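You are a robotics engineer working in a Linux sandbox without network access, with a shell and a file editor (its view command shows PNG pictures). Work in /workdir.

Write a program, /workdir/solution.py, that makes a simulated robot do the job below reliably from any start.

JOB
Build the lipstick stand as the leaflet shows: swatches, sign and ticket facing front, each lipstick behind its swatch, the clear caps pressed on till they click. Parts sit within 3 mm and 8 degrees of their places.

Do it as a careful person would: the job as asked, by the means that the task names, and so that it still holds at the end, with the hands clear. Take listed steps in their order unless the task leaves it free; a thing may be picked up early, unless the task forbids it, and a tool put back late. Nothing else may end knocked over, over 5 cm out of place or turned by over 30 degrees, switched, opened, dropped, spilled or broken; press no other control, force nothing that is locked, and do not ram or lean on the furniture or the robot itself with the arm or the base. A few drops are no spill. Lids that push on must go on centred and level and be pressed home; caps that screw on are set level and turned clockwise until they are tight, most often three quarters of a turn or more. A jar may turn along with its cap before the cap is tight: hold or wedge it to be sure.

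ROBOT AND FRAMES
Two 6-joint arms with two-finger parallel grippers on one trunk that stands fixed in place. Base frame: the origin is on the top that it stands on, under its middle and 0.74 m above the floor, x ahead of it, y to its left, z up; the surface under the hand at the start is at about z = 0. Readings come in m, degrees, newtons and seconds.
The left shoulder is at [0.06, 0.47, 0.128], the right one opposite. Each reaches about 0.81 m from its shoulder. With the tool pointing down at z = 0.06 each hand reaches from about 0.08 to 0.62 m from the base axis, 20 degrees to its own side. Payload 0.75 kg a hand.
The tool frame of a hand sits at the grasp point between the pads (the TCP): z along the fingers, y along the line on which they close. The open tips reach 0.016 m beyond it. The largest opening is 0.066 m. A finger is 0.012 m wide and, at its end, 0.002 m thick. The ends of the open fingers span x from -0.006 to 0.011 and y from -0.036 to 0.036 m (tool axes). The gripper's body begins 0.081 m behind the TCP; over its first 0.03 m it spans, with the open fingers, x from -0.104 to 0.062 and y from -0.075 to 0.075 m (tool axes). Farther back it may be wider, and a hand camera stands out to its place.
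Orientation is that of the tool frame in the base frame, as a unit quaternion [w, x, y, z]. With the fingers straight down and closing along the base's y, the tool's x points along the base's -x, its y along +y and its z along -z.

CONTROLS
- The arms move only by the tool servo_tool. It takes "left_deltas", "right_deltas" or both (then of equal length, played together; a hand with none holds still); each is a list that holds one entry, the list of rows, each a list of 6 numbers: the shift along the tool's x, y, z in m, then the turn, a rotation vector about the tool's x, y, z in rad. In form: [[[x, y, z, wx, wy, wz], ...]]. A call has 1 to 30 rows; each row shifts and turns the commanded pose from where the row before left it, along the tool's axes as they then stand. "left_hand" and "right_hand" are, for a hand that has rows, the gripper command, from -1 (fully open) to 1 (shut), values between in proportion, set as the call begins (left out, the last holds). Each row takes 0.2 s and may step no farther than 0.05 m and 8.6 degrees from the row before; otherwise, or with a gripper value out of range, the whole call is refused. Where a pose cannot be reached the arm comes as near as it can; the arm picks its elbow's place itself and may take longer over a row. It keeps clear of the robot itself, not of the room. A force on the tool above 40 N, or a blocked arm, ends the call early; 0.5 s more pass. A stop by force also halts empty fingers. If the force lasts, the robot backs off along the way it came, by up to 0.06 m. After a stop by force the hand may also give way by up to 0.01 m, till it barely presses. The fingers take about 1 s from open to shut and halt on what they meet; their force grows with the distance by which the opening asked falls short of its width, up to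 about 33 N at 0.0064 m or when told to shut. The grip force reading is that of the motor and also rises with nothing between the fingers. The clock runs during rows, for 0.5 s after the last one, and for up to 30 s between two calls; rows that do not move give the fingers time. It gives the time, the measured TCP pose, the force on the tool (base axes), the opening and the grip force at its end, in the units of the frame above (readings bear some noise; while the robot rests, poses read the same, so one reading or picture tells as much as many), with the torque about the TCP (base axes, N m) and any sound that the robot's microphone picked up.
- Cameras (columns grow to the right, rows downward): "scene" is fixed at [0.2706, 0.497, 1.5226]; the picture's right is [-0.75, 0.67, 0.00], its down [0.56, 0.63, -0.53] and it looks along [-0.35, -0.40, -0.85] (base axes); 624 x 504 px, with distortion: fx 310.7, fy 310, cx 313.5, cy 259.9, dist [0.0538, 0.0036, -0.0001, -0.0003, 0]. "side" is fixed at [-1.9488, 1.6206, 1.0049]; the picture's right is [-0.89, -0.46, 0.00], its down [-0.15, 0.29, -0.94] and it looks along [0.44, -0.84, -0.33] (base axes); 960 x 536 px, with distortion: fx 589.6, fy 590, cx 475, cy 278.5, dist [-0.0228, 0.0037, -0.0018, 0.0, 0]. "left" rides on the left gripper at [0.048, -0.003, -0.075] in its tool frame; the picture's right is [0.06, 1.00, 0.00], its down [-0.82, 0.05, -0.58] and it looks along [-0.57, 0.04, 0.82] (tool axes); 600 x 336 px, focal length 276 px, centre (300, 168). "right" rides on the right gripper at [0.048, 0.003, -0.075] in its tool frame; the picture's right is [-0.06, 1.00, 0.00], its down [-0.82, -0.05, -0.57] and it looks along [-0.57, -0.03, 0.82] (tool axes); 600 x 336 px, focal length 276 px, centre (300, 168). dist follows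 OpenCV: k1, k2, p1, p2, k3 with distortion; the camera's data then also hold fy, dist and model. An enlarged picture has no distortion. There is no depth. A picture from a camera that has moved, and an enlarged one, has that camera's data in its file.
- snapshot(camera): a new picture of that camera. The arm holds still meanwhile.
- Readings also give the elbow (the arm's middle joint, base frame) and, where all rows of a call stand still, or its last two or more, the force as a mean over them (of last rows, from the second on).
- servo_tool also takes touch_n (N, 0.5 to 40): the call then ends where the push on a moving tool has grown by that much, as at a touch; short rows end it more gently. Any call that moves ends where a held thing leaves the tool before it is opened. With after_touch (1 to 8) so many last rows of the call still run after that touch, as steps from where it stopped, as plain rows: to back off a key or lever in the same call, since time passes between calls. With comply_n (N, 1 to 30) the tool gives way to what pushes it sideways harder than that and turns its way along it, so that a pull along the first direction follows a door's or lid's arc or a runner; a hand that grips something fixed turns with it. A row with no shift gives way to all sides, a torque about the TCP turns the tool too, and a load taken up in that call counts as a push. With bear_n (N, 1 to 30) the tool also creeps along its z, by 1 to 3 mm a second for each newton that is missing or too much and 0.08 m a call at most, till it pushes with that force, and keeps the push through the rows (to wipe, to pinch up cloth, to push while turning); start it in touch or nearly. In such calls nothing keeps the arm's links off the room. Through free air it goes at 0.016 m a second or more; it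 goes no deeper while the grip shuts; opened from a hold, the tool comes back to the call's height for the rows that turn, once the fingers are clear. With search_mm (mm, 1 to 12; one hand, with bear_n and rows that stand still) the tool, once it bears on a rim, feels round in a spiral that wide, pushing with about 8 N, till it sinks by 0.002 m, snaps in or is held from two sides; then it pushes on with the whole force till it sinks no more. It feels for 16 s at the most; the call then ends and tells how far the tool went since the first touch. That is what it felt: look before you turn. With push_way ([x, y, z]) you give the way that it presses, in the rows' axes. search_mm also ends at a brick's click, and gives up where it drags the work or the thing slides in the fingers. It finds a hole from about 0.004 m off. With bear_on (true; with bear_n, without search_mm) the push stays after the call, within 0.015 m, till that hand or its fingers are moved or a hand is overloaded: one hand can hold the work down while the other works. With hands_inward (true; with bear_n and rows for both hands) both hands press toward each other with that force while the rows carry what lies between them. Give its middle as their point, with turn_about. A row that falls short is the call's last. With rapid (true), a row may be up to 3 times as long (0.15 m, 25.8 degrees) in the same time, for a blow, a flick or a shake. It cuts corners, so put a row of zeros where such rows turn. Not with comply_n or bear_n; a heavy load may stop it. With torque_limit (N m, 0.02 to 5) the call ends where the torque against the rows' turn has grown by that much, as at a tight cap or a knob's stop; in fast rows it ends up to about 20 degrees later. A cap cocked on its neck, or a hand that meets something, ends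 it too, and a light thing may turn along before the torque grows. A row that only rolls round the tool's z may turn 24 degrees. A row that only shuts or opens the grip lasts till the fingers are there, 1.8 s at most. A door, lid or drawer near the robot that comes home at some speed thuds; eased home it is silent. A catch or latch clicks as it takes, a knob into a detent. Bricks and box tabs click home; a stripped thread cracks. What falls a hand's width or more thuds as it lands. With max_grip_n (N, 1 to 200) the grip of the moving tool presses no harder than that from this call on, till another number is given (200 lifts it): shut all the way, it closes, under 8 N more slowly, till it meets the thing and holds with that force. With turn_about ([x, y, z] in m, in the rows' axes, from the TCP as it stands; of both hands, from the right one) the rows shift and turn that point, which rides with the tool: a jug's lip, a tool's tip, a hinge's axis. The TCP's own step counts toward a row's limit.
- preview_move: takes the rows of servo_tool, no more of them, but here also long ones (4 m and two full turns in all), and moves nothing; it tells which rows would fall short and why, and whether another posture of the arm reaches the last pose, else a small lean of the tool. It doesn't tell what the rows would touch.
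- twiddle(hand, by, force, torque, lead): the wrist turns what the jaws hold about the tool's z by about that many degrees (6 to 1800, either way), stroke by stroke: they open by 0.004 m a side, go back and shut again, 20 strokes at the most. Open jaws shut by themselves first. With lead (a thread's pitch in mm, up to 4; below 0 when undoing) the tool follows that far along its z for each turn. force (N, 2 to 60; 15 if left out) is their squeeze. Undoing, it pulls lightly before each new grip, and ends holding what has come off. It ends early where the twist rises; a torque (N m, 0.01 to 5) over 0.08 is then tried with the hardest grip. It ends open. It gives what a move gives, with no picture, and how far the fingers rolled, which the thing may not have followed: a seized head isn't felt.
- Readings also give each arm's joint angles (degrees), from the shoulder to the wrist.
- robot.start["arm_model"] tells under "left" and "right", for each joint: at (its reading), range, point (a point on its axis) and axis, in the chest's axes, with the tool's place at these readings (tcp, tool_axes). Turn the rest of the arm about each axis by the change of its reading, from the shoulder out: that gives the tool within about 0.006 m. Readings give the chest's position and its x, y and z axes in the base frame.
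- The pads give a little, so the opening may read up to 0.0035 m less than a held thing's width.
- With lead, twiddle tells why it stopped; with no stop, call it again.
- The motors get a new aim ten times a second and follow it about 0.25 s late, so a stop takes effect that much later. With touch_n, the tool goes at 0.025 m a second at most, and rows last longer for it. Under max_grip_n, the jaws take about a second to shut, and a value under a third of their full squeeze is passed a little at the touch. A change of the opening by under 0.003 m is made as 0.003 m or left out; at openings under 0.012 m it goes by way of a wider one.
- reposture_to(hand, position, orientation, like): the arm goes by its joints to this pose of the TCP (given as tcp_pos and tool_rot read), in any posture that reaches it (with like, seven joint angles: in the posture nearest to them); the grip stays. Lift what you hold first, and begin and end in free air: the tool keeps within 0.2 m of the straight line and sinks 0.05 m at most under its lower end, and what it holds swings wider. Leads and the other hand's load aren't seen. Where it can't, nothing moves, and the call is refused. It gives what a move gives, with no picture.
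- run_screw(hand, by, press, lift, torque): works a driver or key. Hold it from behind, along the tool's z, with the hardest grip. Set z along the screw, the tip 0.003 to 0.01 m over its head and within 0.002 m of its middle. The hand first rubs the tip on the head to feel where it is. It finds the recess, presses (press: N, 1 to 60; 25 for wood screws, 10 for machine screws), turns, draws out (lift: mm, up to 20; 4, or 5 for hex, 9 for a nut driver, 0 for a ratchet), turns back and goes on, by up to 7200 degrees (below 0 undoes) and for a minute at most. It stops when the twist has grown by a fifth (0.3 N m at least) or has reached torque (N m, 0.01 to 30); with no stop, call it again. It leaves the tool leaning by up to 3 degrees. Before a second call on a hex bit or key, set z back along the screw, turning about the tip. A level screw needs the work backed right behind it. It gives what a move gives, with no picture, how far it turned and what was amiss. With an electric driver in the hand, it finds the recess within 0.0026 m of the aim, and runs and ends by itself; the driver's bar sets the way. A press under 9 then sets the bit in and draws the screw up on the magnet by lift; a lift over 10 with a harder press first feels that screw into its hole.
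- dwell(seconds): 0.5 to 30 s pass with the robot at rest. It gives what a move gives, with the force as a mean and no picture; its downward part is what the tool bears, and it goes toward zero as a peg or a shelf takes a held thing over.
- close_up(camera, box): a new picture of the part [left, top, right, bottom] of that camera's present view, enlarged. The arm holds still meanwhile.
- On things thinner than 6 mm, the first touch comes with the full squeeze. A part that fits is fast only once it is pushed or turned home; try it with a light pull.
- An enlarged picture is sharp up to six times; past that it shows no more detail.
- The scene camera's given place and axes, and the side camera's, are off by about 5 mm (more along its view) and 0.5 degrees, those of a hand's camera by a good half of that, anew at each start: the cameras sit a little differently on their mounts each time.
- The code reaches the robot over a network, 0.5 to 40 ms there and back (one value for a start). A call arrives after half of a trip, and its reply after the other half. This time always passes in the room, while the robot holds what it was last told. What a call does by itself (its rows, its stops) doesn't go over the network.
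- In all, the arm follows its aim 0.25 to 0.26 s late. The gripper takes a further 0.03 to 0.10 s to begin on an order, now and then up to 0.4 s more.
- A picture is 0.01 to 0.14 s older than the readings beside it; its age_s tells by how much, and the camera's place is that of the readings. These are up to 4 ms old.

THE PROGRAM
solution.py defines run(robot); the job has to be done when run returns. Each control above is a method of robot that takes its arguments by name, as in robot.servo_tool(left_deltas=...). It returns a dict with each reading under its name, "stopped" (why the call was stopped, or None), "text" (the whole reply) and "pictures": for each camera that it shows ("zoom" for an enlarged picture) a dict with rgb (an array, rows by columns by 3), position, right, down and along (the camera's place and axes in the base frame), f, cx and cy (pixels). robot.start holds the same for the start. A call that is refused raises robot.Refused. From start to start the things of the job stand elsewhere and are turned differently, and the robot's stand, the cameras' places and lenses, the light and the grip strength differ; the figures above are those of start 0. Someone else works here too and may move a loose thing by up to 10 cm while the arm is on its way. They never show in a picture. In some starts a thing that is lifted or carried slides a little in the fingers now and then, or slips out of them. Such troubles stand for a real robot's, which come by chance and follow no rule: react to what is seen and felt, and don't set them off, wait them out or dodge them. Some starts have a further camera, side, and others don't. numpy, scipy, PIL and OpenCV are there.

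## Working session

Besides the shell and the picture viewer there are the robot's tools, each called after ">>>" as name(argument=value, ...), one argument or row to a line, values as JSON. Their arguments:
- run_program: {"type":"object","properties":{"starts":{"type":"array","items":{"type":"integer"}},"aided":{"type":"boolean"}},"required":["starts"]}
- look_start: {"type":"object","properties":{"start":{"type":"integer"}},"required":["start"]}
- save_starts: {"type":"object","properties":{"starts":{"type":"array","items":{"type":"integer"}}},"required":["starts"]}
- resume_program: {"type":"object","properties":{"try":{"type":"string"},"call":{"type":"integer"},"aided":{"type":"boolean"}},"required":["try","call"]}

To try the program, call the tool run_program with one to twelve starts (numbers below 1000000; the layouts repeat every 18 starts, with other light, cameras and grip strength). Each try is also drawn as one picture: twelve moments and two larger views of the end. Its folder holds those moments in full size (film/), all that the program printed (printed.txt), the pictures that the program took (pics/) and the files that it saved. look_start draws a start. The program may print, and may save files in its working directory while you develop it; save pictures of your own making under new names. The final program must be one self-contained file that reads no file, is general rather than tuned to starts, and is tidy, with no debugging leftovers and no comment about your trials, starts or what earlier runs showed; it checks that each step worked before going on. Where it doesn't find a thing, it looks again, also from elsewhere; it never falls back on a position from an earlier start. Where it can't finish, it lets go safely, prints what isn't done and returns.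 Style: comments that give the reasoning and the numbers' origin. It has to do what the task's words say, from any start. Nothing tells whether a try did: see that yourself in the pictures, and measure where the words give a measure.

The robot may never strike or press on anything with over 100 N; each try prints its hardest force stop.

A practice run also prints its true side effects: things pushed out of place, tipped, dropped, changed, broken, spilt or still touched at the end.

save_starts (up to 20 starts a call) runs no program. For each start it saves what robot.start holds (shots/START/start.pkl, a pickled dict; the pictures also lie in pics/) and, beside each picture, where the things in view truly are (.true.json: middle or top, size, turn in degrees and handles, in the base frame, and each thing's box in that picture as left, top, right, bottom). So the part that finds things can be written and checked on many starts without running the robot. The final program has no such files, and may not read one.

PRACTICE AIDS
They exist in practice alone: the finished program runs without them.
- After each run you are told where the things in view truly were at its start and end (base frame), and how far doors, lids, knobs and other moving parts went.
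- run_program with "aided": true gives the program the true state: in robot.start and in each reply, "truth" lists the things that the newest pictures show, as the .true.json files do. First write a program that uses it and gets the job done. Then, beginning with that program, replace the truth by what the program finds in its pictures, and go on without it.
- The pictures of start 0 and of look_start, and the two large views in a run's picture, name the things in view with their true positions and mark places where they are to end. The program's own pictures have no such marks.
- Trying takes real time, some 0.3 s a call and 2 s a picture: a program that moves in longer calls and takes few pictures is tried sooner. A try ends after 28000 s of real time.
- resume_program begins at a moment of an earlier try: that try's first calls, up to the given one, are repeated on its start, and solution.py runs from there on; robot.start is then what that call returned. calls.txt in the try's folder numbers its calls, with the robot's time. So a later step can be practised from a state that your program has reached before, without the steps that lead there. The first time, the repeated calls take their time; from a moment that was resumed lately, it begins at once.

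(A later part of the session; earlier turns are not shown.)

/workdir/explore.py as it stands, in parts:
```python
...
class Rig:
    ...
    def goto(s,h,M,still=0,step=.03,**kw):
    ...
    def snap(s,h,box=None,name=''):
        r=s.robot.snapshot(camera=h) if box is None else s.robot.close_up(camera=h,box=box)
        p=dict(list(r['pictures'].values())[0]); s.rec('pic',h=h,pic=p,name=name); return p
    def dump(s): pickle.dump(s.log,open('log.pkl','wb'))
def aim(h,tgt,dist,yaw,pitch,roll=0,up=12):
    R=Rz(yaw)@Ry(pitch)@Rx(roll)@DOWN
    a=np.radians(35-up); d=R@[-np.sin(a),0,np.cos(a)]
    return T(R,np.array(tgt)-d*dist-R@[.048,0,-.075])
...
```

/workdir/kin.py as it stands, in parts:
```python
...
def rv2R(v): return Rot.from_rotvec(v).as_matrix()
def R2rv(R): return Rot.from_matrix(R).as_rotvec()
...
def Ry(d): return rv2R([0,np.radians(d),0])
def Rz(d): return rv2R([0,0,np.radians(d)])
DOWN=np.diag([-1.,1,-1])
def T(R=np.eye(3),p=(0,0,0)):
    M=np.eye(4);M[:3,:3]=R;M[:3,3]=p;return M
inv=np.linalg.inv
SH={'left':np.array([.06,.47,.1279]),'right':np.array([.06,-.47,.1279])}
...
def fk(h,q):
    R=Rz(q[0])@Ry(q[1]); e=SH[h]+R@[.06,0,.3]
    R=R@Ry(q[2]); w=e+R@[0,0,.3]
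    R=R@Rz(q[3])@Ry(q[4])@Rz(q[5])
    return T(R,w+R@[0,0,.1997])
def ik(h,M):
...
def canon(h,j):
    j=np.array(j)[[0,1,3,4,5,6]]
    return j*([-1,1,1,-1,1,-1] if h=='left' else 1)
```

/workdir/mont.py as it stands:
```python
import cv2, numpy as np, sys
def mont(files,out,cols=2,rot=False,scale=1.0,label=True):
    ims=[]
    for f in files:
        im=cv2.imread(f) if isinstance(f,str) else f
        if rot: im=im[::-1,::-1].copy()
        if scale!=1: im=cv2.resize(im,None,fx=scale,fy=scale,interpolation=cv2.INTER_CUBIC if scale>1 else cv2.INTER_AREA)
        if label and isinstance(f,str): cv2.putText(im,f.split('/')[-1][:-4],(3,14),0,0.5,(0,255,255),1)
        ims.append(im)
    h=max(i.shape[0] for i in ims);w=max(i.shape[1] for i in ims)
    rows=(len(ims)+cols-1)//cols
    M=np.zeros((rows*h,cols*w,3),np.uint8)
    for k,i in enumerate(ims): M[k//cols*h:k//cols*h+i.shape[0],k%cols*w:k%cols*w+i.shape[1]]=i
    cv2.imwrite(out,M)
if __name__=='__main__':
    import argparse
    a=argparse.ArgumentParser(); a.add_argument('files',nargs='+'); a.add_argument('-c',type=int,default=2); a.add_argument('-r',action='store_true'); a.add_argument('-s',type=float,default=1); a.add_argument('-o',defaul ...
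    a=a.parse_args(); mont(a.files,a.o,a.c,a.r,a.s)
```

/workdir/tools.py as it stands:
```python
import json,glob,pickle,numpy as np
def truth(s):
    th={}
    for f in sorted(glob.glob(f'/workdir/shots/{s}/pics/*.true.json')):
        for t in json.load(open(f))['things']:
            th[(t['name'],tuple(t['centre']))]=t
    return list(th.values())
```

```bash
cd /workdir; python3 - <<'EOF'
from kin import *
import pickle
np.set_printoptions(suppress=True,linewidth=200,precision=2)
L=pickle.load(open('runs/005_start0/log.pkl','rb'))
for h in ('left',):
  prev=None;k=0
  for e in L:
    if e['h']!=h or e['kind']=='pic': continue
    r=e['r'];qc=ik(h,e['cmd'][h]);qm=canon(h,r[h+'_joint angles'])
    if prev is not None and k<56: print(e['kind'][0],(qc-prev).round(2),(qm-qc).round(2),((r[h+'_tcp_pos']-e['cmd'][h][:3,3])*1000).round(1),r[h+'_contact_force'])
    prev=qc;k+=1
EOF
```

```text
m [-21.69  16.93  -4.88 -12.75 -15.79  59.09] [ 0.05 -0.88  0.97  0.25 -0.25 -0.32] [-1.9  4.4  0.6] [-4.6, 5.2, -2.3]
m [-35.12   6.68 -18.39  28.43  15.33 -52.9 ] [-0.33 -0.67  0.76  0.12 -0.28 -0.23] [-1.9  2.5  0.5] [-0.8, 9.1, -4.8]
m [13.09  1.62  0.14 -7.25 -2.13 32.26] [-0.32 -0.88  0.92  0.07 -0.05 -0.59] [-3.8  3.6  1.8] [-3.9, 7.9, -2.7]
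m [ 18.27  -8.11   5.09 -11.62   1.45  25.89] [ 0.01  0.33  0.03 -0.1  -0.4   0.02] [ 0.2 -1.9 -2.7] [3.9, -5.2, 3.4]
m [ -22.14   12.63  -14.85    2.48   -2.89 -119.33] [-0.05 -0.6   0.48  0.22 -0.11 -0.15] [-0.8  2.1  1.8] [-1.6, 8.2, -6.0]
m [ 0.2   0.09 -0.14 -0.02  0.04  0.19] [-0.25 -0.49  0.42  0.25 -0.06 -0.34] [-2.1  1.7  1.8] [-3.2, 10.0, -5.4]
m [ 0.2   0.1  -0.14 -0.02  0.04  0.19] [-0.45 -0.59  0.55  0.27 -0.1  -0.44] [-3.6  1.7  1.8] [-3.1, 9.1, -5.9]
m [ 0.2   0.1  -0.14 -0.02  0.04  0.19] [-0.44 -0.58  0.49  0.3  -0.15 -0.43] [-3.2  1.7  2.1] [-3.0, 8.1, -5.5]
m [ 0.2   0.1  -0.14 -0.02  0.05  0.19] [-0.54 -0.48  0.33  0.32 -0.09 -0.52] [-3.4  1.4  1.9] [-2.9, 9.9, -5.7]
m [ 0.2   0.1  -0.14 -0.02  0.05  0.19] [-0.43 -0.58  0.38  0.34 -0.04 -0.41] [-2.8  1.7  2.2] [-3.3, 10.4, -5.5]
m [ 0.19  0.1  -0.15 -0.02  0.05  0.19] [-0.53 -0.48  0.22  0.37  0.01 -0.5 ] [-3.3  1.1  2.4] [-2.8, 10.1, -6.5]
m [-0.19 -0.1   0.15  0.02 -0.05 -0.19] [-0.33 -0.38  0.08  0.34  0.06 -0.31] [-1.8  1.1  2.4] [-0.1, 0.8, 0.3]
m [-0.2  -0.1   0.14  0.02 -0.05 -0.19] [-0.14 -0.28 -0.07  0.32  0.11 -0.12] [-0.3  1.1  2.4] [1.7, -2.2, 3.4]
m [-0.2  -0.1   0.14  0.02 -0.05 -0.19] [-0.14 -0.18 -0.21  0.3   0.15 -0.13] [-0.5  0.7  2.3] [1.9, -3.8, 4.4]
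m [-0.2  -0.1   0.14  0.02 -0.04 -0.19] [-0.05 -0.09 -0.25  0.27  0.1  -0.04] [0.4 0.8 1.7] [1.7, -5.0, 4.3]
m [-0.2  -0.1   0.14  0.02 -0.04 -0.19] [-0.05  0.01  0.02  0.25  0.14 -0.04] [ 0.3  0.7 -0.1] [2.5, -7.7, 4.3]
m [-0.2  -0.09  0.14  0.02 -0.04 -0.19] [-0.05  0.1  -0.02  0.22  0.09 -0.05] [ 0.   0.5 -0.7] [2.4, -7.3, 4.6]
m [-0.2  -0.09  0.13  0.02 -0.04 -0.19] [-0.16  0.19  0.05  0.2   0.03 -0.16] [-0.2 -0.1 -1.9] [2.8, -9.3, 5.0]
m [-0.2  -0.09  0.13  0.02 -0.04 -0.19] [-0.06  0.29 -0.08  0.17  0.07 -0.07] [ 0.1 -0.5 -2.1] [1.7, -4.3, 3.4]
m [ 0.05 -0.33  0.47 -0.01 -0.14  0.06] [-0.11  0.71 -0.25  0.18  0.11 -0.22] [ 0.  -1.3 -4.1] [3.4, -11.0, 5.1]
m [ 0.06 -0.33  0.46 -0.01 -0.14  0.06] [-0.17  0.84 -0.31  0.19  0.15 -0.28] [-0.4 -1.9 -4.7] [3.6, -12.1, 5.1]
m [ 0.06 -0.32  0.46 -0.01 -0.13  0.06] [-0.22  0.87 -0.27  0.19  0.08 -0.33] [-0.7 -2.3 -5.3] [3.2, -11.4, 4.8]
m [ 0.06 -0.32  0.45 -0.01 -0.13  0.06] [-0.28  0.89 -0.33  0.2   0.11 -0.39] [-0.9 -2.5 -5.1] [3.0, -11.3, 5.4]
m [ 0.06 -0.32  0.45 -0.01 -0.13  0.06] [-0.34  0.81 -0.28  0.21  0.24 -0.35] [-1.7 -2.  -4.2] [3.1, -12.7, 5.2]
m [ 0.06 -0.32  0.45 -0.01 -0.13  0.06] [-0.39  0.93 -0.43  0.21  0.27 -0.4 ] [-1.4 -2.7 -4.2] [2.7, -11.8, 5.8]
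m [-0.06  0.32 -0.45  0.01  0.13 -0.06] [-0.34  0.61  0.02  0.21  0.04 -0.35] [-1.4 -1.2 -4.3] [2.0, -6.2, 1.9]
m [-0.06  0.32 -0.45  0.01  0.13 -0.06] [-0.28  0.29  0.47  0.2  -0.09 -0.29] [-1.4  0.3 -4.3] [-0.6, 0.8, -2.5]
m [-0.06  0.32 -0.45  0.01  0.13 -0.06] [-0.22 -0.03  0.63  0.19 -0.22 -0.23] [-1.   1.2 -2.8] [-1.8, 5.1, -5.4]
m [-0.06  0.32 -0.46  0.01  0.13 -0.06] [-0.17 -0.36  0.69  0.19 -0.25 -0.18] [-0.8  1.9 -0.7] [-0.8, 7.2, -5.0]
m [-0.06  0.33 -0.46  0.01  0.14 -0.06] [-0.11 -0.69  0.65  0.18 -0.29 -0.22] [-1.2  2.4  1.7] [-1.3, 8.5, -6.3]
m [-0.05  0.33 -0.47  0.01  0.14 -0.06] [-0.16 -0.81  0.92  0.17 -0.43 -0.17] [-1.2  3.3  1.3] [-2.8, 9.5, -5.9]
m [-0.05  0.33 -0.47  0.01  0.14 -0.06] [-0.1  -0.74  0.79  0.17 -0.27 -0.11] [-0.7  2.9  1.6] [-3.1, 9.6, -5.7]
m [-0.05  0.33 -0.48  0.01  0.14 -0.05] [-0.15 -0.78  0.87  0.16 -0.32 -0.16] [-1.2  3.3  1.8] [-2.2, 9.4, -5.7]
m [ 0.    0.08 -0.4  -0.    0.33 -0.  ] [-0.15 -0.75  0.97  0.16 -0.34 -0.15] [-1.1  3.2  1.2] [-1.5, 10.1, -5.5]
m [ 0.    0.08 -0.41 -0.    0.33 -0.  ] [-0.15 -0.53  0.48  0.16 -0.17 -0.25] [-1.2  2.2  1.6] [-3.0, 8.9, -5.5]
m [ 0.    0.08 -0.41 -0.    0.33 -0.  ] [-0.15 -0.61  0.79  0.26 -0.3  -0.24] [-1.4  2.5  1.3] [-2.4, 8.5, -6.4]
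m [ 0.    0.08 -0.42 -0.    0.33 -0.  ] [-0.15 -0.6   0.51  0.26 -0.24 -0.24] [-1.4  2.1  1.9] [-2.0, 9.2, -6.8]
m [ 0.    0.09 -0.42 -0.    0.33 -0.  ] [-0.15 -0.69  0.63  0.26 -0.27 -0.24] [-1.5  2.5  1.5] [-2.8, 9.8, -7.0]
m [ 0.    0.09 -0.43 -0.    0.34 -0.  ] [-0.15 -0.67  0.76  0.26 -0.31 -0.23] [-1.4  2.6  1.6] [-2.6, 9.2, -6.6]
m [ 0.   -0.09  0.43  0.   -0.34  0.  ] [-0.15 -0.59  0.33  0.26  0.03 -0.24] [-1.3  2.5  2.9] [-0.6, 5.2, -1.5]
m [ 0.   -0.09  0.42  0.   -0.33  0.  ] [-0.15 -0.5  -0.09  0.26  0.16 -0.24] [-1.2  1.8  4.4] [-0.6, 0.3, 2.1]
m [ 0.   -0.08  0.42  0.   -0.33  0.  ] [-0.15 -0.41 -0.51  0.26  0.3  -0.24] [-1.1  1.2  5.9] [0.5, -1.6, 4.1]
m [ 0.   -0.08  0.41  0.   -0.33  0.  ] [-0.15 -0.33 -0.62  0.16  0.33 -0.25] [-1.1  0.9  5.7] [0.4, -1.9, 3.9]
m [ 0.   -0.08  0.41  0.   -0.33  0.  ] [-0.15 -0.25 -0.33  0.16  0.26 -0.25] [-1.   1.1  4.1] [0.6, -4.2, 5.0]
m [ 0.   -0.08  0.4   0.   -0.33  0.  ] [-0.15 -0.18 -0.63  0.16  0.38 -0.26] [-0.7  0.6  5. ] [1.2, -3.5, 3.6]
m [ 0.   -0.07  0.4   0.   -0.33  0.  ] [-0.15 -0.1  -0.53  0.16  0.31 -0.26] [-0.6  0.4  3.7] [1.1, -4.2, 4.2]
m [ 0.   -0.07  0.4   0.   -0.32  0.  ] [-0.15 -0.03 -0.33  0.16  0.13 -0.26] [-0.6  0.4  1.8] [2.7, -6.6, 4.3]
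d [0. 0. 0. 0. 0. 0.] [-0.15 -0.03 -0.23  0.16  0.13 -0.26] [-0.6  0.4  1.7] [2.3, -5.0, 5.2]
m [ 17.12   3.35  -3.03 -12.47   9.19  54.62] [ 0.13 -0.78  0.7   0.23 -0.55 -0.08] [0.2 2.6 2.6] [-5.0, 8.6, -5.2]
m [ -9.48  -3.29  10.18  20.05 -10.23  55.17] [-0.08  0.81 -0.18  0.08  0.18 -0.65] [-0.3 -1.2 -5. ] [4.8, -11.0, 2.9]
m [ -5.84   3.97  -5.81   2.19   5.3  -30.07] [-0.04 -0.96  1.03  0.09 -0.72 -0.08] [-1.1  2.5  1.6] [-2.8, 10.1, -5.1]
m [ 11.02  19.14 -28.84 -18.45  19.43 -26.23] [-0.07 -0.7   0.67  0.34 -0.44  0.35] [-0.2  1.4  2.4] [-7.1, 13.4, -6.9]
m [ 20.32 -37.65  54.32  -8.58 -29.33  62.21] [ 0.01  0.55  0.15 -0.08 -0.21 -0.26] [ 0.4 -0.8 -3.8] [7.2, -5.4, 3.4]
m [-17.51  18.02 -28.11  15.21  13.51 -10.96] [ 0.12 -1.18  1.26 -0.2  -0.61 -0.  ] [-2.   3.8  2.5] [-5.3, 8.0, -6.0]
m [ -2.83 -27.19  46.56   3.02 -41.09   0.37] [-0.15  0.21 -0.    0.28 -0.02 -0.37] [-0.   0.2 -1.1] [3.7, -7.9, 2.3]
```

```bash
cd /workdir; cat >> tools.py <<'EOF'
from kin import *
import cv2
def campose(p): 
    R=np.array([p['right'],p['down'],p['along']]).T; u,_,v=np.linalg.svd(R); return T(u@v,p['position'])
def proj(p,C,X):
    Y=(np.asarray(X)-C[:3,3])@C[:3,:3]; return np.c_[p['f']*Y[:,0]/Y[:,2]+p['cx'],p['f']*Y[:,1]/Y[:,2]+p['cy']]
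def boxedges(t):
    s=np.array(t['size'])/2; R=Rz(t['yaw']); c=np.array(t['centre']); E=[]
    for a in range(3):
        b,d=[k for k in range(3) if k!=a]
        for i in(-1,1):
            for j in(-1,1):
                v=np.zeros((2,3));v[:,a]=[-1,1];v[:,b]=i;v[:,d]=j;E.append((v*s)@R.T+c)
    return E
EOF
python3 - <<'EOF'
from tools import *
from mont import mont
ims=[]
for s in (0,1):
  L=[e for e in pickle.load(open(f'runs/005_start{s}/log.pkl','rb')) if e['kind']=='pic']
  for e in [L[i] for i in (0,7,25,33)]:
    p=e['pic'];im=p['rgb'][:,:,::-1].copy();C=campose(p)
    for t in truth(s):
        if 'leaflet' in t['name']: continue
        for E in boxedges(t):
            if ((E-C[:3,3])@C[:3,2]).min()<.05: continue
            u=proj(p,C,E); cv2.line(im,*[tuple(int(x) for x in k) for k in u],(0,255,0),1)
    ims.append(im)
mont(ims,'tmp/m.png',2,True)
EOF
```

```text
(no output)
```

View /workdir/tmp/m.png

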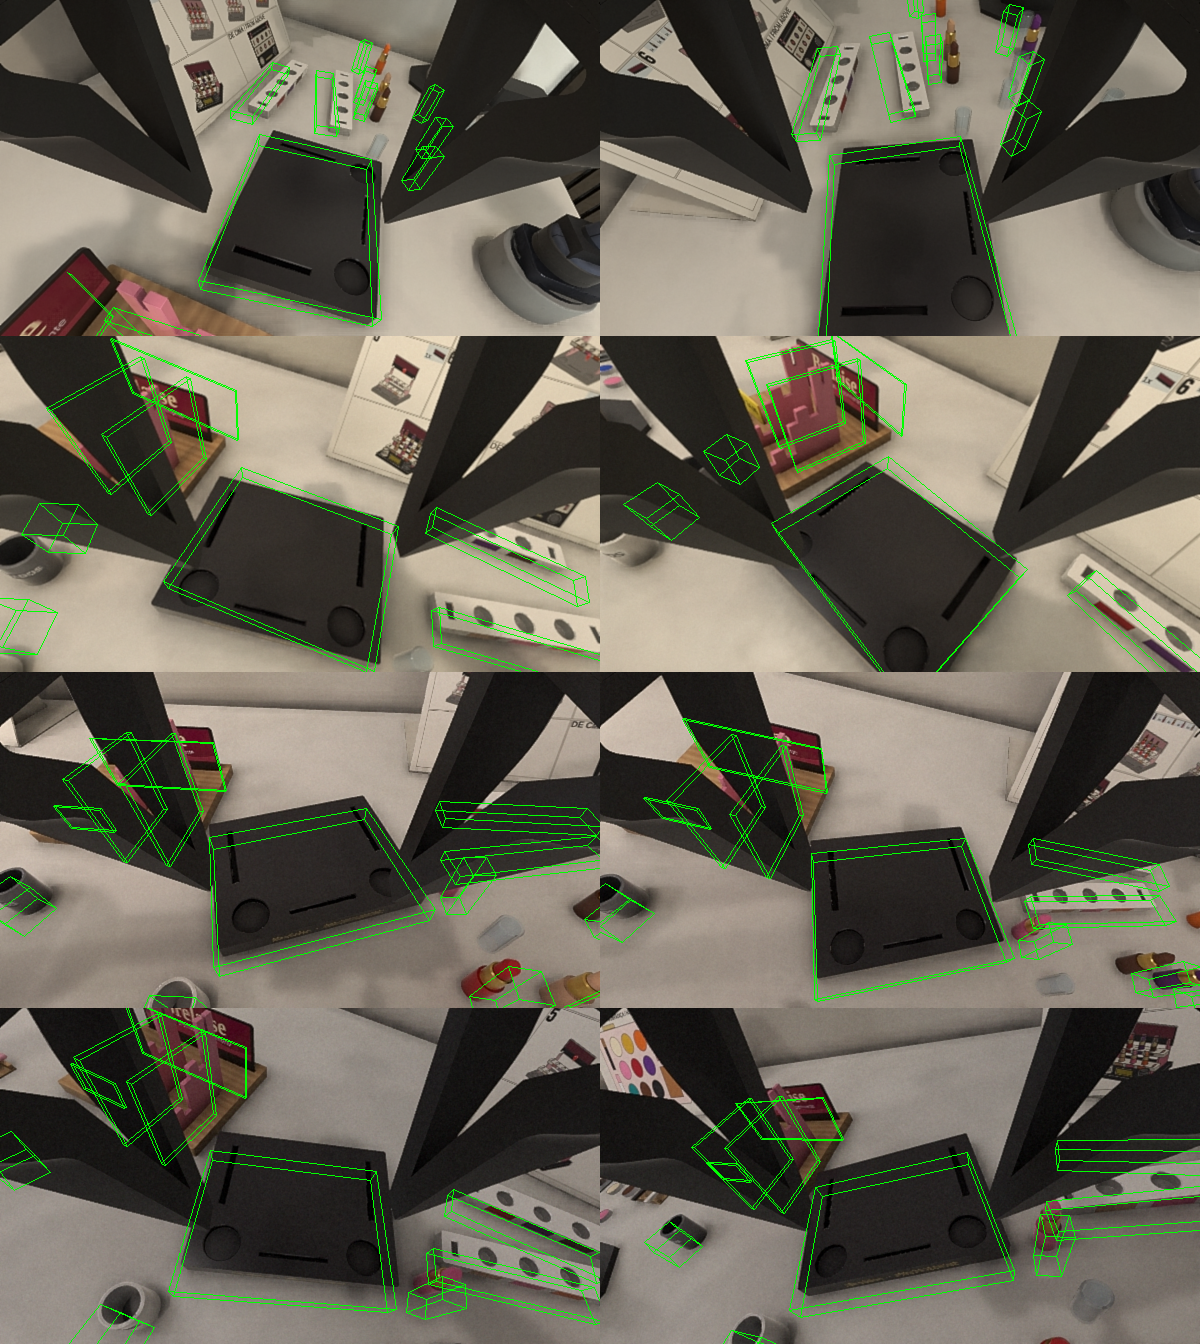

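```bash
cd /workdir; cat > efit.py <<'EOF'
from tools import *
def seg(a,b,out,step=.003,trim=.003):
    a,b=np.array(a,float),np.array(b,float);L=np.linalg.norm(b-a);t=(b-a)/L
    n=max(2,int((L-2*trim)/step)); s=np.linspace(trim,L-trim,n)
    return np.c_[a+s[:,None]*t,np.tile(t,(n,1)),np.tile(out,(n,1))]
def profiles(img,u,n,R,st=.5,wid=1):
    s=np.arange(-R-1,R+1+1e-6,st); t=np.c_[-n[:,1],n[:,0]]; acc=0
    for k in range(-wid,wid+1):
        P=u[:,None]+s[None,:,None]*n[:,None]+k*t[:,None]-.5
        acc=acc+cv2.remap(img,P[...,0].astype('f'),P[...,1].astype('f'),cv2.INTER_LINEAR,borderMode=cv2.BORDER_REPLICATE)
    return s,acc/(2*wid+1)
def measure(p,C,S,R,mask,gray,thr=4,lg=False):
    X=S[:,:3];u=proj(p,C,X);t=proj(p,C,X+S[:,3:6]*1e-4)-u;t/=np.linalg.norm(t,axis=1)[:,None];n=np.c_[-t[:,1],t[:,0]]
    o=proj(p,C,X+S[:,6:9]*1e-4)-u; n*=np.sign((o*n).sum(1))[:,None]
    s,P=profiles(gray,u,n,R); _,Mk=profiles(mask,u,n,R,wid=0)
    G=(P[:,4:]-P[:,:-4]);s=s[2:-2];Mk=Mk[:,2:-2]
    Sc=G/(np.minimum(P[:,4:],P[:,:-4])+10)*50*np.exp(-(s/R)**2*.7)*(Mk<.1)
    k=np.clip(Sc.argmax(1),1,len(s)-2);i=np.arange(len(u))
    for _ in range(4): k=np.clip(k+np.argmax(np.c_[G[i,k-1],G[i,k],G[i,k+1]],1)-1,1,len(s)-2)
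    a,b,c=G[i,k-1],G[i,k],G[i,k+1];d=s[k]+.5*np.clip(.5*(a-c)/np.minimum(a-2*b+c,-1e-6),-1,1)
    ok=(b>thr)&(Mk[i,k]<.1)&(Mk[:,len(s)//2]<.1)&(u[:,0]>2)&(u[:,0]<598)&(u[:,1]>2)&(u[:,1]<334)&(k>1)&(k<len(s)-2)
    return X[ok],(u+d[:,None]*n)[ok],n[ok],ok
def dT(x): return T(rv2R(x[3:6]),x[:3])
def solve(p,C,X,U,N,sig,C0=None,ps=None):
    for it in range(6):
        Y=(X-C[:3,3])@C[:3,:3];r=((proj(p,C,X)-U)*N).sum(1)
        g=p['f']/Y[:,2:]*np.c_[N,-(N*Y[:,:2]).sum(1)/Y[:,2]]
        J=np.c_[-g,np.cross(g,Y)];w=1/(1+(r/sig)**2)**2/sig**2
        H=J.T@(J*w[:,None]);b=J.T@(w*r)
        if C0 is not None:
            D=inv(C0)@C;e=np.r_[D[:3,3],R2rv(D[:3,:3])];H=H+np.diag(1/ps**2);b=b+e/ps**2
        C=C@dT(-np.linalg.solve(H,b))
    return C,r,H
def plinth_sil(C,W=.11,D=.085,H=.022):
    c=C[:3,3];S=[]
    cs=[(-W,-D),(W,-D),(W,D),(-W,D)]
    for i in range(4):
        a,b=np.array(cs[i]),np.array(cs[(i+1)%4]);n=np.array([b[1]-a[1],a[0]-b[0]]);n/=np.linalg.norm(n)
        z=0 if (c[:2]-a)@n>0 else H
        S.append(seg([*a,z],[*b,z],[*n,0],trim=.008))
    return np.vstack(S)
def fingermask(L):
    G=np.array([cv2.cvtColor(e['pic']['rgb'],cv2.COLOR_RGB2GRAY) for e in L])
    return cv2.dilate((np.percentile(G,92,axis=0)<75).astype('u1'),np.ones((7,7))).astype('f')
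EOF
cat > an1.py <<'EOF'
from efit import *
from mont import mont
np.set_printoptions(suppress=True,linewidth=200,precision=2)
out={};rect=[]
for s in (0,1):
  LL=[e for e in pickle.load(open(f'runs/005_start{s}/log.pkl','rb')) if e['kind']=='pic']
  t=truth(s)[0];P=T(Rz(t['yaw']),[*t['centre'][:2],0])
  for h in SH:
    L=[e for e in LL if e['h']==h];mask=fingermask(L);mask[:100]=0
    for e in L:
        p=e['pic'];C0=inv(P)@campose(p);gray=cv2.cvtColor(p['rgb'],cv2.COLOR_RGB2GRAY).astype('f')
        best=None
        for dx in (-.07,0,.07):
          for dy in (-.07,0,.07):
            C=C0@dT([0,0,0,dx,dy,0])
            for R,sg in((20,10),(12,5),(6,2),(3,.7),(2,.4)):
                X,U,N,ok=measure(p,C,plinth_sil(C),R,mask,gray,15)
                C,r,H=solve(p,C,X,U,N,sg,C0,np.array([.01]*3+[.06]*3))
            sc=(abs(r)<.6).sum()
            if best is None or sc>best[0]: best=(sc,C,r,H)
        e['C']=best[1];e['C0']=C0
        m=cv2.resize(1-mask,(600,336))
        ys,xs=np.mgrid[.095:-.095:-.0002,-.12:.12:.0002];u=proj(p,e['C'],np.c_[xs.ravel(),ys.ravel(),np.full(xs.size,.022)]).reshape(*xs.shape,2).astype('f')-.5
        im=cv2.remap(gray,u[...,0],u[...,1],cv2.INTER_LINEAR);mm=cv2.remap(m,u[...,0],u[...,1],cv2.INTER_NEAREST)
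        im[mm<.5]=np.nan;rect.append(im/np.nanmedian(im))
    out[s,h]=(L,mask,P)
pickle.dump(out,open('tmp/an1.pkl','wb'))
A=np.nanmedian(np.array(rect),0);A=cv2.cvtColor(np.clip(A*140,0,255).astype('u1'),cv2.COLOR_GRAY2BGR)
for k in range(-120,121,10):
    cv2.line(A,(600+k*5,0),(600+k*5,12),(0,0,255));cv2.putText(A,str(k),(590+k*5,25),0,.4,(0,0,255))
    cv2.line(A,(0,475-k*5),(12,475-k*5),(0,0,255));cv2.putText(A,str(k),(14,479-k*5),0,.4,(0,0,255))
cv2.imwrite('tmp/m.png',A);np.save('tmp/rect.npy',np.nanmedian(np.array(rect),0))
EOF
time python3 an1.py 2>&1 | tail
```

```text
/workdir/an1.py:28: RuntimeWarning: All-NaN slice encountered
  A=np.nanmedian(np.array(rect),0);A=cv2.cvtColor(np.clip(A*140,0,255).astype('u1'),cv2.COLOR_GRAY2BGR)
/workdir/an1.py:28: RuntimeWarning: invalid value encountered in cast
  A=np.nanmedian(np.array(rect),0);A=cv2.cvtColor(np.clip(A*140,0,255).astype('u1'),cv2.COLOR_GRAY2BGR)
/workdir/an1.py:32: RuntimeWarning: All-NaN slice encountered
  cv2.imwrite('tmp/m.png',A);np.save('tmp/rect.npy',np.nanmedian(np.array(rect),0))
real	0m34.841s
user	0m40.335s
sys	0m4.926s
```

View /workdir/tmp/m.png

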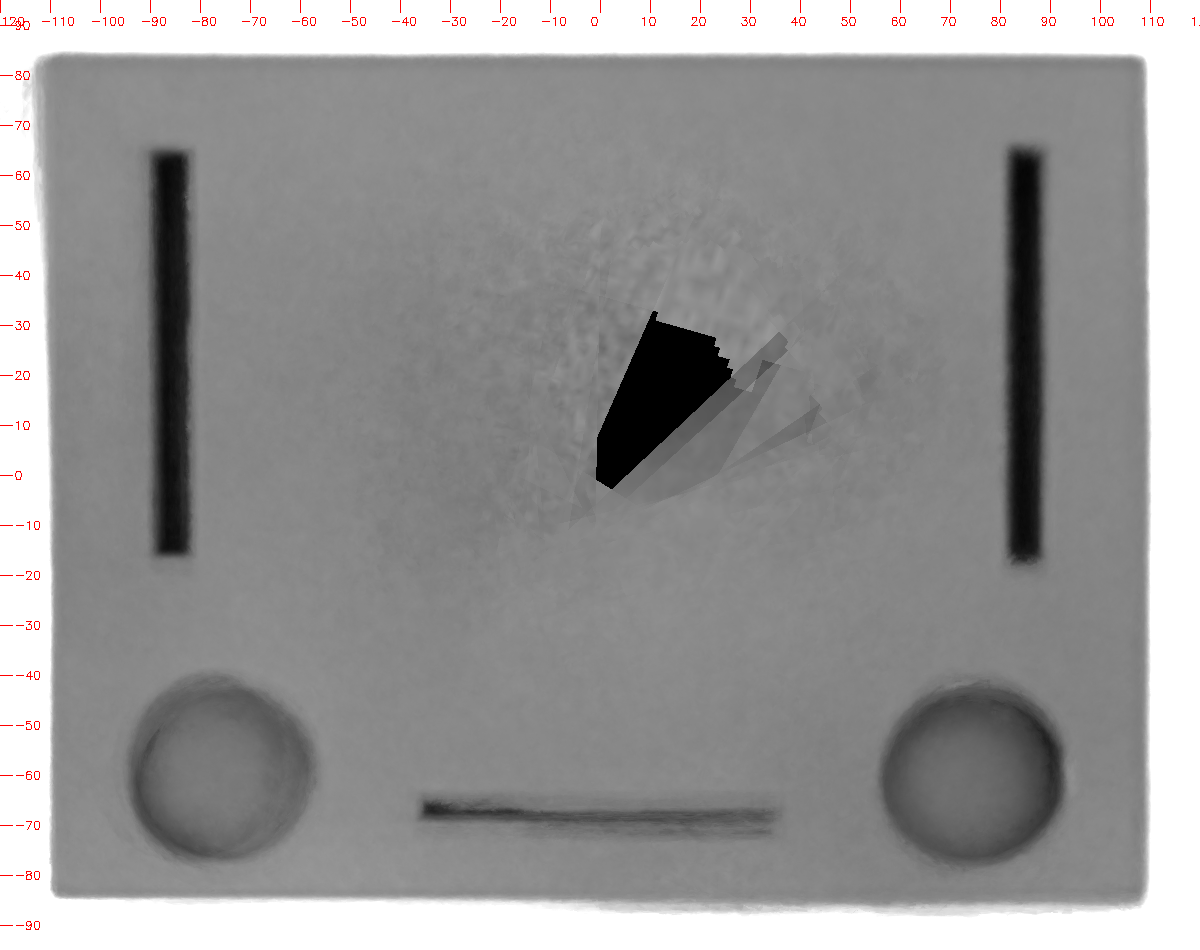

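```bash
cd /workdir; cat > an2.py <<'EOF'
from efit import *
from scipy.optimize import least_squares
np.set_printoptions(suppress=True,linewidth=200,precision=2)
out=pickle.load(open('tmp/an1.pkl','rb'))
def full(C):
    S=[plinth_sil(C)]
    for x in(-.085,.085):
        w=.0036;y0,y1=-.0165,.0645
        S+=[seg([x-w,y0,.022],[x-w,y1,.022],[-1,0,0]),seg([x+w,y0,.022],[x+w,y1,.022],[1,0,0]),seg([x-w,y0,.022],[x+w,y0,.022],[0,-1,0],.001,.002),seg([x-w,y1,.022],[x+w,y1,.022],[0,1,0],.001,.002)]
    return np.vstack(S)
for (s,h),(L,mask,P) in out.items():
    print(s,h)
    for e in L:
        p=e['pic'];gray=cv2.cvtColor(p['rgb'],cv2.COLOR_RGB2GRAY).astype('f');C=e['C'];mask=mask*(gray<90)*1 if 0 else mask
        for R,sg in((3,.7),(2,.4),(2,.3)):
            X,U,N,ok=measure(p,C,full(C),R,mask,gray,5)
            C,r,H=solve(p,C,X,U,N,sg,e['C0'],np.array([.01]*3+[.06]*3))
        e['C']=C;e['m']=(X,U,N);e['H']=H
        q=canon(h,e['r'][h+'_joint angles']);Tt=fk(h,q);K=inv(Tt)@P@e['C0']
        D=inv(Tt)@(P@C@inv(K))
        if s==0: print(q,'tool-frame err',D[:3,3]*1000,np.degrees(R2rv(D[:3,:3])),len(r),np.median(abs(r)).round(2),(np.sqrt(np.diag(inv(H)))[[2,3,4]]*[1000,57,57]))
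pickle.dump(out,open('tmp/an2.pkl','wb'))
EOF
python3 an2.py | cut -c1-170
```

```text
0 left
[-48.2  -0.5  93.6 -12.5  83.   32.2] tool-frame err [ 6.22  0.19 -5.88] [ 0.48  0.4  -5.04] 306 0.09 [0.11 0.05 0.08]
[-83.7   6.4  75.   15.8  98.3 -20.6] tool-frame err [  1.58  -8.39 -13.24] [-1.52  1.5  -5.23] 188 0.14 [0.23 0.17 0.14]
[-70.6   7.8  75.3   8.5  96.4  11.3] tool-frame err [11.21  4.64 -6.06] [ 0.95 -0.15 -5.14] 265 0.13 [0.12 0.11 0.11]
[-52.    0.9  79.5  -3.3  97.5  37.8] tool-frame err [ 6.82 -0.75 -6.26] [ 0.3   0.4  -5.08] 291 0.13 [0.17 0.07 0.11]
[-74.2  12.6  65.1  -0.5  94.9 -81.7] tool-frame err [ 4.95  2.2  -6.94] [-0.24  0.28 -5.11] 188 0.05 [0.41 0.19 0.33]
[-74.8  13.5  64.4  -0.5  94.7 -82.3] tool-frame err [ 4.31  0.34 -7.54] [-0.53  0.45 -5.21] 201 0.06 [0.39 0.2  0.29]
[-57.4  16.1  62.4 -12.9 103.2 -27.5] tool-frame err [ 4.12  1.17 -6.71] [-0.18  0.63 -5.07] 251 0.06 [0.17 0.14 0.09]
[-67.1  14.4  71.7   7.   93.7  27.1] tool-frame err [ 6.15  0.63 -6.09] [ 0.44  0.38 -5.14] 284 0.1 [0.09 0.06 0.11]
[-72.9  16.6  67.1   9.2  98.1  -2.4] tool-frame err [ 5.2   1.43 -6.09] [ 0.11  0.51 -5.22] 232 0.06 [0.1  0.11 0.1 ]
[-61.9  36.   37.9  -9.  117.8 -28.2] tool-frame err [ 5.46  1.85 -6.28] [-0.11  0.38 -5.01] 288 0.07 [0.11 0.13 0.11]
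[-41.5  -0.4  91.7 -18.   88.7  33.4] tool-frame err [ 6.72 -0.36 -6.06] [ 0.4   0.43 -5.01] 293 0.07 [0.14 0.05 0.08]
[-58.9  15.9  64.7  -2.9 101.8  22.7] tool-frame err [10.43  1.18 -5.75] [ 0.55 -0.17 -4.97] 257 0.09 [0.12 0.08 0.12]
[-62.   -9.9 110.    0.6  61.3  22.7] tool-frame err [ 4.56  0.2  -5.28] [ 0.34  0.46 -5.14] 233 0.09 [0.11 0.05 0.07]
[-75.1   3.9  92.7   8.9  77.4 -27.5] tool-frame err [ 5.13 -4.6  -9.92] [-1.21  0.7  -5.11] 291 0.18 [0.09 0.16 0.08]
[-70.2  20.   54.8  -6.8 102.5 -78. ] tool-frame err [12.74  2.05 -4.4 ] [-0.17 -1.63 -4.82] 257 0.1 [0.15 0.12 0.15]
[-66.8  20.1  51.6  -0.1 117.3  -7.3] tool-frame err [ 6.17  1.47 -6.14] [ 0.01  0.43 -5.15] 297 0.07 [0.12 0.14 0.11]
[-50.5  -2.2  87.6 -11.2  88.3  21.9] tool-frame err [21.03 12.13 -5.93] [ 2.55 -1.38 -4.52] 155 0.1 [0.21 0.08 0.26]
[-64.1   7.4  70.5  -3.8 103.  -13.4] tool-frame err [ 7.37  7.82 -7.72] [ 1.06  0.5  -4.97] 259 0.11 [0.13 0.18 0.11]
[-69.8  -6.4  98.7  11.5  77.7  20.6] tool-frame err [19.73 -1.87 -4.78] [-0.06 -1.47 -5.75] 223 0.1 [0.13 0.06 0.1 ]
[-58.3  -5.1  96.9 -10.   79.9  -6. ] tool-frame err [15.56  8.14 -5.6 ] [ 1.22 -0.98 -4.89] 233 0.06 [0.14 0.14 0.08]
[-82.3  25.   60.   14.9 101.  -50.5] tool-frame err [ 3.48  2.26 -6.09] [-0.16  0.26 -5.27] 208 0.07 [0.11 0.08 0.08]
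[-58.3  -7.3  97.8   0.5  79.5  32.1] tool-frame err [ 7.31  0.3  -5.48] [ 0.38  0.23 -5.12] 316 0.12 [0.11 0.05 0.09]
[-71.7  38.3  37.3  13.  119.7  18.2] tool-frame err [ 7.39  0.52 -5.67] [ 0.3   0.2  -5.13] 301 0.12 [0.08 0.09 0.11]
0 right
[ 60.2  18.8  62.6   2.2 101.8 -23.1] tool-frame err [ 2.77 -4.16  7.69] [-0.03 -1.56  7.24] 250 0.08 [0.14 0.08 0.11]
[74.5 20.4 64.1 -1.8 94.5 45.2] tool-frame err [8.46 7.97 6.87] [ 1.1  -3.21  7.7 ] 235 0.09 [0.1  0.08 0.1 ]
[ 77.7  37.6  32.8  -5.  116.1  47.4] tool-frame err [ 4.    6.72 -0.58] [ 0.37 -1.33  8.02] 222 0.06 [0.17 0.2  0.1 ]
[ 79.9  31.4  42.5  -9.5 111.2  39.6] tool-frame err [12.09  8.3   6.19] [ 1.01 -3.6   7.83] 178 0.11 [0.16 0.11 0.1 ]
[71.3 17.2 65.9 -0.3 99.3 21.8] tool-frame err [ 3.15 10.43  7.85] [ 2.14 -2.33  7.99] 263 0.1 [0.11 0.18 0.08]
[71.5 16.3 67.6 -0.3 98.5 21.8] tool-frame err [ 4.39 11.24  9.09] [ 2.27 -2.7   7.91] 254 0.1 [0.12 0.19 0.07]
[65.8  4.5 80.4 -1.2 88.1 -9.8] tool-frame err [ 2.79 -7.01  4.5 ] [-0.57 -1.39  7.2 ] 140 0.18 [0.18 0.12 0.1 ]
[68.9 14.3 71.6 10.7 80.6 87.9] tool-frame err [7.69 1.02 9.04] [-0.33 -2.47  7.32] 276 0.13 [0.15 0.1  0.19]
[ 77.4  21.7  58.4  -6.5 104.4  27.6] tool-frame err [3.24 9.05 0.92] [ 1.17 -1.75  8.02] 208 0.07 [0.34 0.37 0.18]
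[76.6 -1.3 96.6 -1.8 67.7 57.4] tool-frame err [-1.3   5.09  5.55] [ 0.46 -1.11  7.45] 226 0.08 [0.12 0.1  0.11]
[72.  15.5 73.3 -3.6 89.5 15.9] tool-frame err [0.68 9.24 6.96] [ 2.18 -2.05  7.7 ] 257 0.1 [0.09 0.16 0.07]
[ 80.7  10.2  67.9 -14.3 105.2   2.5] tool-frame err [-12.6    9.49  -8.39] [2.01 1.64 7.63] 254 0.09 [0.23 0.14 0.16]
[73.8 21.2 64.2  4.3 82.8 98.2] tool-frame err [10.31 -5.41 10.32] [-1.77 -2.97  6.95] 273 0.11 [0.12 0.13 0.11]
[72.3 -0.7 89.3  0.5 81.3 29.8] tool-frame err [-0.69  3.41 -7.8 ] [-0.06 -0.1   7.71] 186 0.05 [0.5  0.58 0.26]
[67.5 -0.7 93.6  0.1 77.5  4. ] tool-frame err [ 0.3  -2.13  0.02] [ 0.02 -0.65  7.47] 237 0.06 [0.1  0.1  0.06]
[65.   7.7 83.7  5.9 79.8 18.9] tool-frame err [-2.34  1.57  4.45] [ 0.59 -0.85  7.47] 172 0.06 [0.12 0.1  0.08]
[ 78.3  44.   26.7  -9.4 116.9  45.9] tool-frame err [8.7  4.23 5.82] [ 0.31 -3.04  7.83] 193 0.18 [0.13 0.07 0.12]
[ 58.1  25.4  44.1   9.4 113.7  -0.3] tool-frame err [ 4.58  6.58 10.46] [ 2.14 -2.25  7.62] 110 0.1 [0.34 0.31 0.33]
[ 70.7  28.7  48.2  -3.8 110.6   4.7] tool-frame err [-3.78  1.88  5.57] [ 0.71 -0.72  7.94] 290 0.08 [0.08 0.12 0.07]
[ 72.1  38.1  29.6  -4.6 119.7  13.8] tool-frame err [-2.91  3.23  5.92] [ 0.82 -0.8   8.15] 246 0.08 [0.15 0.15 0.11]
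[ 78.8  25.6  53.9  -6.1 101.2  54.3] tool-frame err [14.06  8.23  7.53] [ 0.88 -3.99  7.88] 204 0.13 [0.13 0.09 0.13]
[74.3 20.5 69.9 -2.3 89.  42.4] tool-frame err [4.7  7.27 4.51] [ 0.91 -2.34  7.69] 208 0.06 [0.18 0.19 0.08]
[77.  14.6 77.2 -2.6 79.4 68.7] tool-frame err [14.61  4.12  8.45] [-0.08 -4.07  7.1 ] 244 0.09 [0.12 0.07 0.1 ]
1 left
1 right
```

```bash
cd /workdir
cat > t2.py <<'EOF'
def camto(h,c,tgt,up=12,roll=0):
    c,tgt=np.array(c,float),np.array(tgt,float); d=tgt-c; dist=np.linalg.norm(d)
    yaw=np.degrees(np.arctan2(d[1],d[0])); fromv=np.degrees(np.arccos(-d[2]/dist))
    return aim(h,tgt,dist,yaw,-(fromv-(35-up)),roll,up)
def run(robot):
    g=Rig(robot)
    def go(h,M,**k):
        print(h,M[:3,3].round(3),ik(h,M).round(0)); g.goto(h,M,still=4,**k)
    def hi(h,name,boxes=([0,0,300,168],[300,0,600,168],[150,84,450,252])):
        g.snap(h,None,name)
        for b in boxes: g.snap(h,b,name)
    # fingers
    go('left',T(Rz(20)@DOWN,[.42,.42,.25]));go('left',T(Rz(-30)@Ry(-75)@DOWN,[.45,.42,.30]),left_hand=-1)
    go('right',T(Rz(0)@Ry(-75)@DOWN,[.42,-.40,.36]),right_hand=-1)
    for v in (-1,-.5,0,.5,1):
        for h in SH:
            g.goto(h,g.cmd[h],still=5,**{h+'_hand':v}); print(h,v,g.r[h+'_width'],g.r[h+'_grip_force']); hi(h,'fing',([150,70,450,238],))
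    # one gripper seen by the other
    go('right',T(Ry(-30)@DOWN,[.33,-.33,.30]),right_hand=-1)
    go('left',T(Rz(-30)@DOWN,[.33,.2,.26]),left_hand=-1)
    go('right',camto('right',[.30,-.25,.36],[.30,.05,.30]))
    for yaw in (0,-45,-90,-135,-180):
        go('left',T(Rz(yaw)@DOWN,[.30,.05,.22])); g.snap('right',None,'grip'); g.snap('right',[190,0,410,280],'grip')
    go('left',T(Rz(-90)@DOWN,[.30,.2,.25]))
    go('right',T(DOWN,[.33,-.33,.28]))
    # rack
    for c,t in (([.29,.42,.20],[.29,.26,.06]),([.20,.38,.24],[.29,.25,.06]),([.38,.40,.25],[.30,.25,.06]),([.16,.26,.27],[.32,.26,.05]),([.17,.32,.22],[.38,.29,.05])):
        go('left',camto('left',c,t,up=6)); hi('left','rack',([150,0,450,168],[150,120,450,288]))
    for c,t in (([.12,.12,.26],[.25,.03,.02]),([.20,.15,.24],[.27,.06,.02])):
        go('left',camto('left',c,t,up=10)); hi('left','plinth')
    for c,t in (([.10,.26,.2],[.174,.249,.02]),):
        go('left',T(DOWN,[.22,.28,.2])); go('left',T(DOWN,[.19,.25,.12]));hi('left','cup',([225,0,375,84],))
    go('left',T(DOWN,[.3,.35,.28]))
    for c,t in (([.20,-.12,.24],[.25,-.02,.02]),([.26,-.16,.22],[.28,-.05,.02])):
        go('right',camto('right',c,t,up=10)); hi('right','plinth')
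    for c,t in (([.22,-.22,.22],[.29,-.25,.02]),([.30,-.34,.21],[.29,-.25,.02]),([.33,-.22,.20],[.40,-.225,.02]),([.33,-.33,.18],[.22,-.26,.03]),([.32,-.20,.17],[.207,-.125,.03])):
        M=camto('right',c,t,up=12); go('right',M); hi('right','bar',([150,10,450,178],[250,80,350,136]))
    g.dump()
EOF
cat kin.py explore.py t2.py > solution.py; python3 - <<'EOF'
exec(open('/workdir/solution.py').read())
class R:
    start={'left_tool_rot':[0,0,1,0],'right_tool_rot':[0,0,1,0],'left_tcp_pos':[.3,0,.2],'right_tcp_pos':[.3,-.3,.3],'stopped':None,'left_width':0,'right_width':0,'left_grip_force':0,'right_grip_force':0}
    def servo_tool(s,**k): return s.start
    def snapshot(s,**k): return {'pictures':{'a':{}}}
    close_up=snapshot
import os; os.chdir('/tmp'); run(R())
EOF
```

```text
left [0.42 0.42 0.25] [ -8.   1.  85.  -0.  94. -28.]
left [0.45 0.42 0.3 ] [ 12. -23. 128. -84.  40.  95.]
right [ 0.42 -0.4   0.36] [ 23. -34. 124. -55.  27.  58.]
left -1 0 0
right -1 0 0
left -0.5 0 0
right -0.5 0 0
left 0 0 0
right 0 0 0
left 0.5 0 0
right 0.5 0 0
left 1 0 0
right 1 0 0
right [ 0.33 -0.33  0.3 ] [ 39. -26. 106. -19.  76.  40.]
left [0.33 0.2  0.26] [-45.   5.  78.   0.  97. -15.]
right [ 0.3   -0.161  0.357] [ 31. -15.  98.  49.  69. -65.]
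left [0.3  0.05 0.22] [-60.  27.  54.  -0. 100. -60.]
left [0.3  0.05 0.22] [-60.  27.  54.  -0. 100. -15.]
left [0.3  0.05 0.22] [-60.  27.  54.  -0. 100.  30.]
left [0.3  0.05 0.22] [-60.  27.  54.   0. 100.  75.]
left [0.3  0.05 0.22] [-60.  27.  54.   0. 100. 120.]
left [0.3  0.2  0.25] [-48.   0.  85.   0.  94.  42.]
right [ 0.33 -0.33  0.28] [ 27. -10.  91.  -0.  99.  27.]
left [0.29  0.349 0.146] [-13. -20. 129. -21.  68.  84.]
left [0.236 0.328 0.177] [-35. -33. 131.  -4.  71.  21.]
left [0.35  0.344 0.188] [-16.  -6. 106. -13.  83. 104.]
left [0.217 0.26  0.201] [-58. -21. 117.   6.  81. -59.]
left [0.242 0.31  0.169] [-54. -32. 134.  18.  64. -52.]
left [0.168 0.087 0.193] [-77.   3.  93.   6.  77. -43.]
left [0.231 0.11  0.167] [-65.   7.  93.   1.  78. -13.]
left [0.22 0.28 0.2 ] [-50. -21. 116.   0.  84. -50.]
left [0.19 0.25 0.12] [-59. -15. 128.  -0.  68. -59.]
left [0.3  0.35 0.28] [-27. -17.  98.  -0.  99. -27.]
right [ 0.223 -0.075  0.167] [68. 12. 85. -0. 80.  4.]
right [ 0.27  -0.107  0.149] [ 59.  10.  92.   2.  74. -21.]
right [ 0.261 -0.238  0.143] [ 48.  -7. 114.   2.  73.  70.]
right [ 0.294 -0.289  0.137] [ 36. -10. 119.   2.  70. -61.]
right [ 0.376 -0.223  0.124] [37. 11. 95.  1. 74. 41.]
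right [ 0.272 -0.293  0.124] [  29.   -7.  120.   16.   76. -124.]
right [ 0.26  -0.16   0.117] [  46.    7.  105.   22.   73. -108.]
```

```bash
cd /workdir; sed -i "s/go('right',T(Ry(-30)@DOWN,\[.33,-.33,.30\]),right_hand=-1)/go('right',T(Ry(-25)@DOWN,[.37,-.31,.30]),right_hand=-1)/; s/print(h,M\[:3,3\].round(3),ik(h,M).round(0)); //" t2.py; cat kin.py explore.py t2.py > solution.py
```

```text
(no output)
```

>>> run_program(
  starts=[0],
  aided=true,
)

```text
start 0: the program ran to its end; ended at 119 s after 118 calls; force stops 0; side effects: none; picture: runs/006_start0/film.png
truly, at the start (base frame, m): lipstick stand plinth middle [0.27, 0.021, 0.011], turned -85.0 degrees; stepped side panel middle [0.291, 0.26, 0.066], turned -90.0 degrees; stepped side panel middle [0.291, 0.2, 0.066], turned -90.0 degrees; pale swatch bar middle [0.289, -0.251, 0.008], turned -79.0 degrees; dark swatch bar middle [0.406, -0.226, 0.008], turned -92.0 degrees; header sign middle [0.403, 0.28, 0.047], turned -90.0 degrees; white swab cup middle [0.087, 0.207, 0.021], turned -65.0 degrees; grey swab cup middle [0.174, 0.249, 0.021], turned -62.0 degrees; beige lipstick middle [0.222, -0.291, 0.034], turned -93.0 degrees; pink lipstick middle [0.127, -0.089, 0.034], turned -63.0 degrees; orange lipstick middle [0.239, -0.43, 0.034], turned -120.0 degrees; red lipstick middle [0.1, -0.174, 0.034], turned -66.0 degrees; purple lipstick middle [0.097, -0.287, 0.034], turned -126.0 degrees; brown lipstick middle [0.218, -0.234, 0.034], turned -88.0 degrees; lipstick stand leaflet middle [0.551, -0.194, 0.133], turned -92.0 degrees
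truly, at the end (base frame, m): lipstick stand plinth middle [0.27, 0.021, 0.011], turned -85.0 degrees; stepped side panel middle [0.291, 0.26, 0.066], turned -90.0 degrees; stepped side panel middle [0.291, 0.2, 0.066], turned -90.0 degrees; pale swatch bar middle [0.289, -0.251, 0.008], turned -79.0 degrees; dark swatch bar middle [0.406, -0.226, 0.008], turned -92.0 degrees; header sign middle [0.403, 0.28, 0.047], turned -90.0 degrees; price ticket middle [0.286, 0.34, 0.028], turned -90.0 degrees; white swab cup middle [0.087, 0.207, 0.021], turned -65.0 degrees; grey swab cup middle [0.174, 0.249, 0.021], turned -62.0 degrees; beige lipstick middle [0.222, -0.291, 0.034], turned -93.0 degrees; pink lipstick middle [0.127, -0.089, 0.034], turned -63.0 degrees; orange lipstick middle [0.239, -0.43, 0.034], turned -120.0 degrees; red lipstick middle [0.1, -0.174, 0.034], turned -66.0 degrees; purple lipstick middle [0.097, -0.287, 0.034], turned -126.0 degrees; brown lipstick middle [0.218, -0.234, 0.034], turned -88.0 degrees; lipstick cap middle [0.207, -0.125, 0.022], turned -90.0 degrees
STOP stopped in row 11 (right hand): the arm was blocked (upper arm on something outside); the commanded pose is now the measured one
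left -1 0.066 0.0
right -1 0.066 0.0
left -0.5 0.0499 0.1
right -0.5 0.0499 0.0
left 0 0.0329 0.1
right 0 0.0329 0.0
left 0.5 0.017 0.0
right 0.5 0.017 0.2
left 1 0.0 26.0
right 1 0.0 25.9
```

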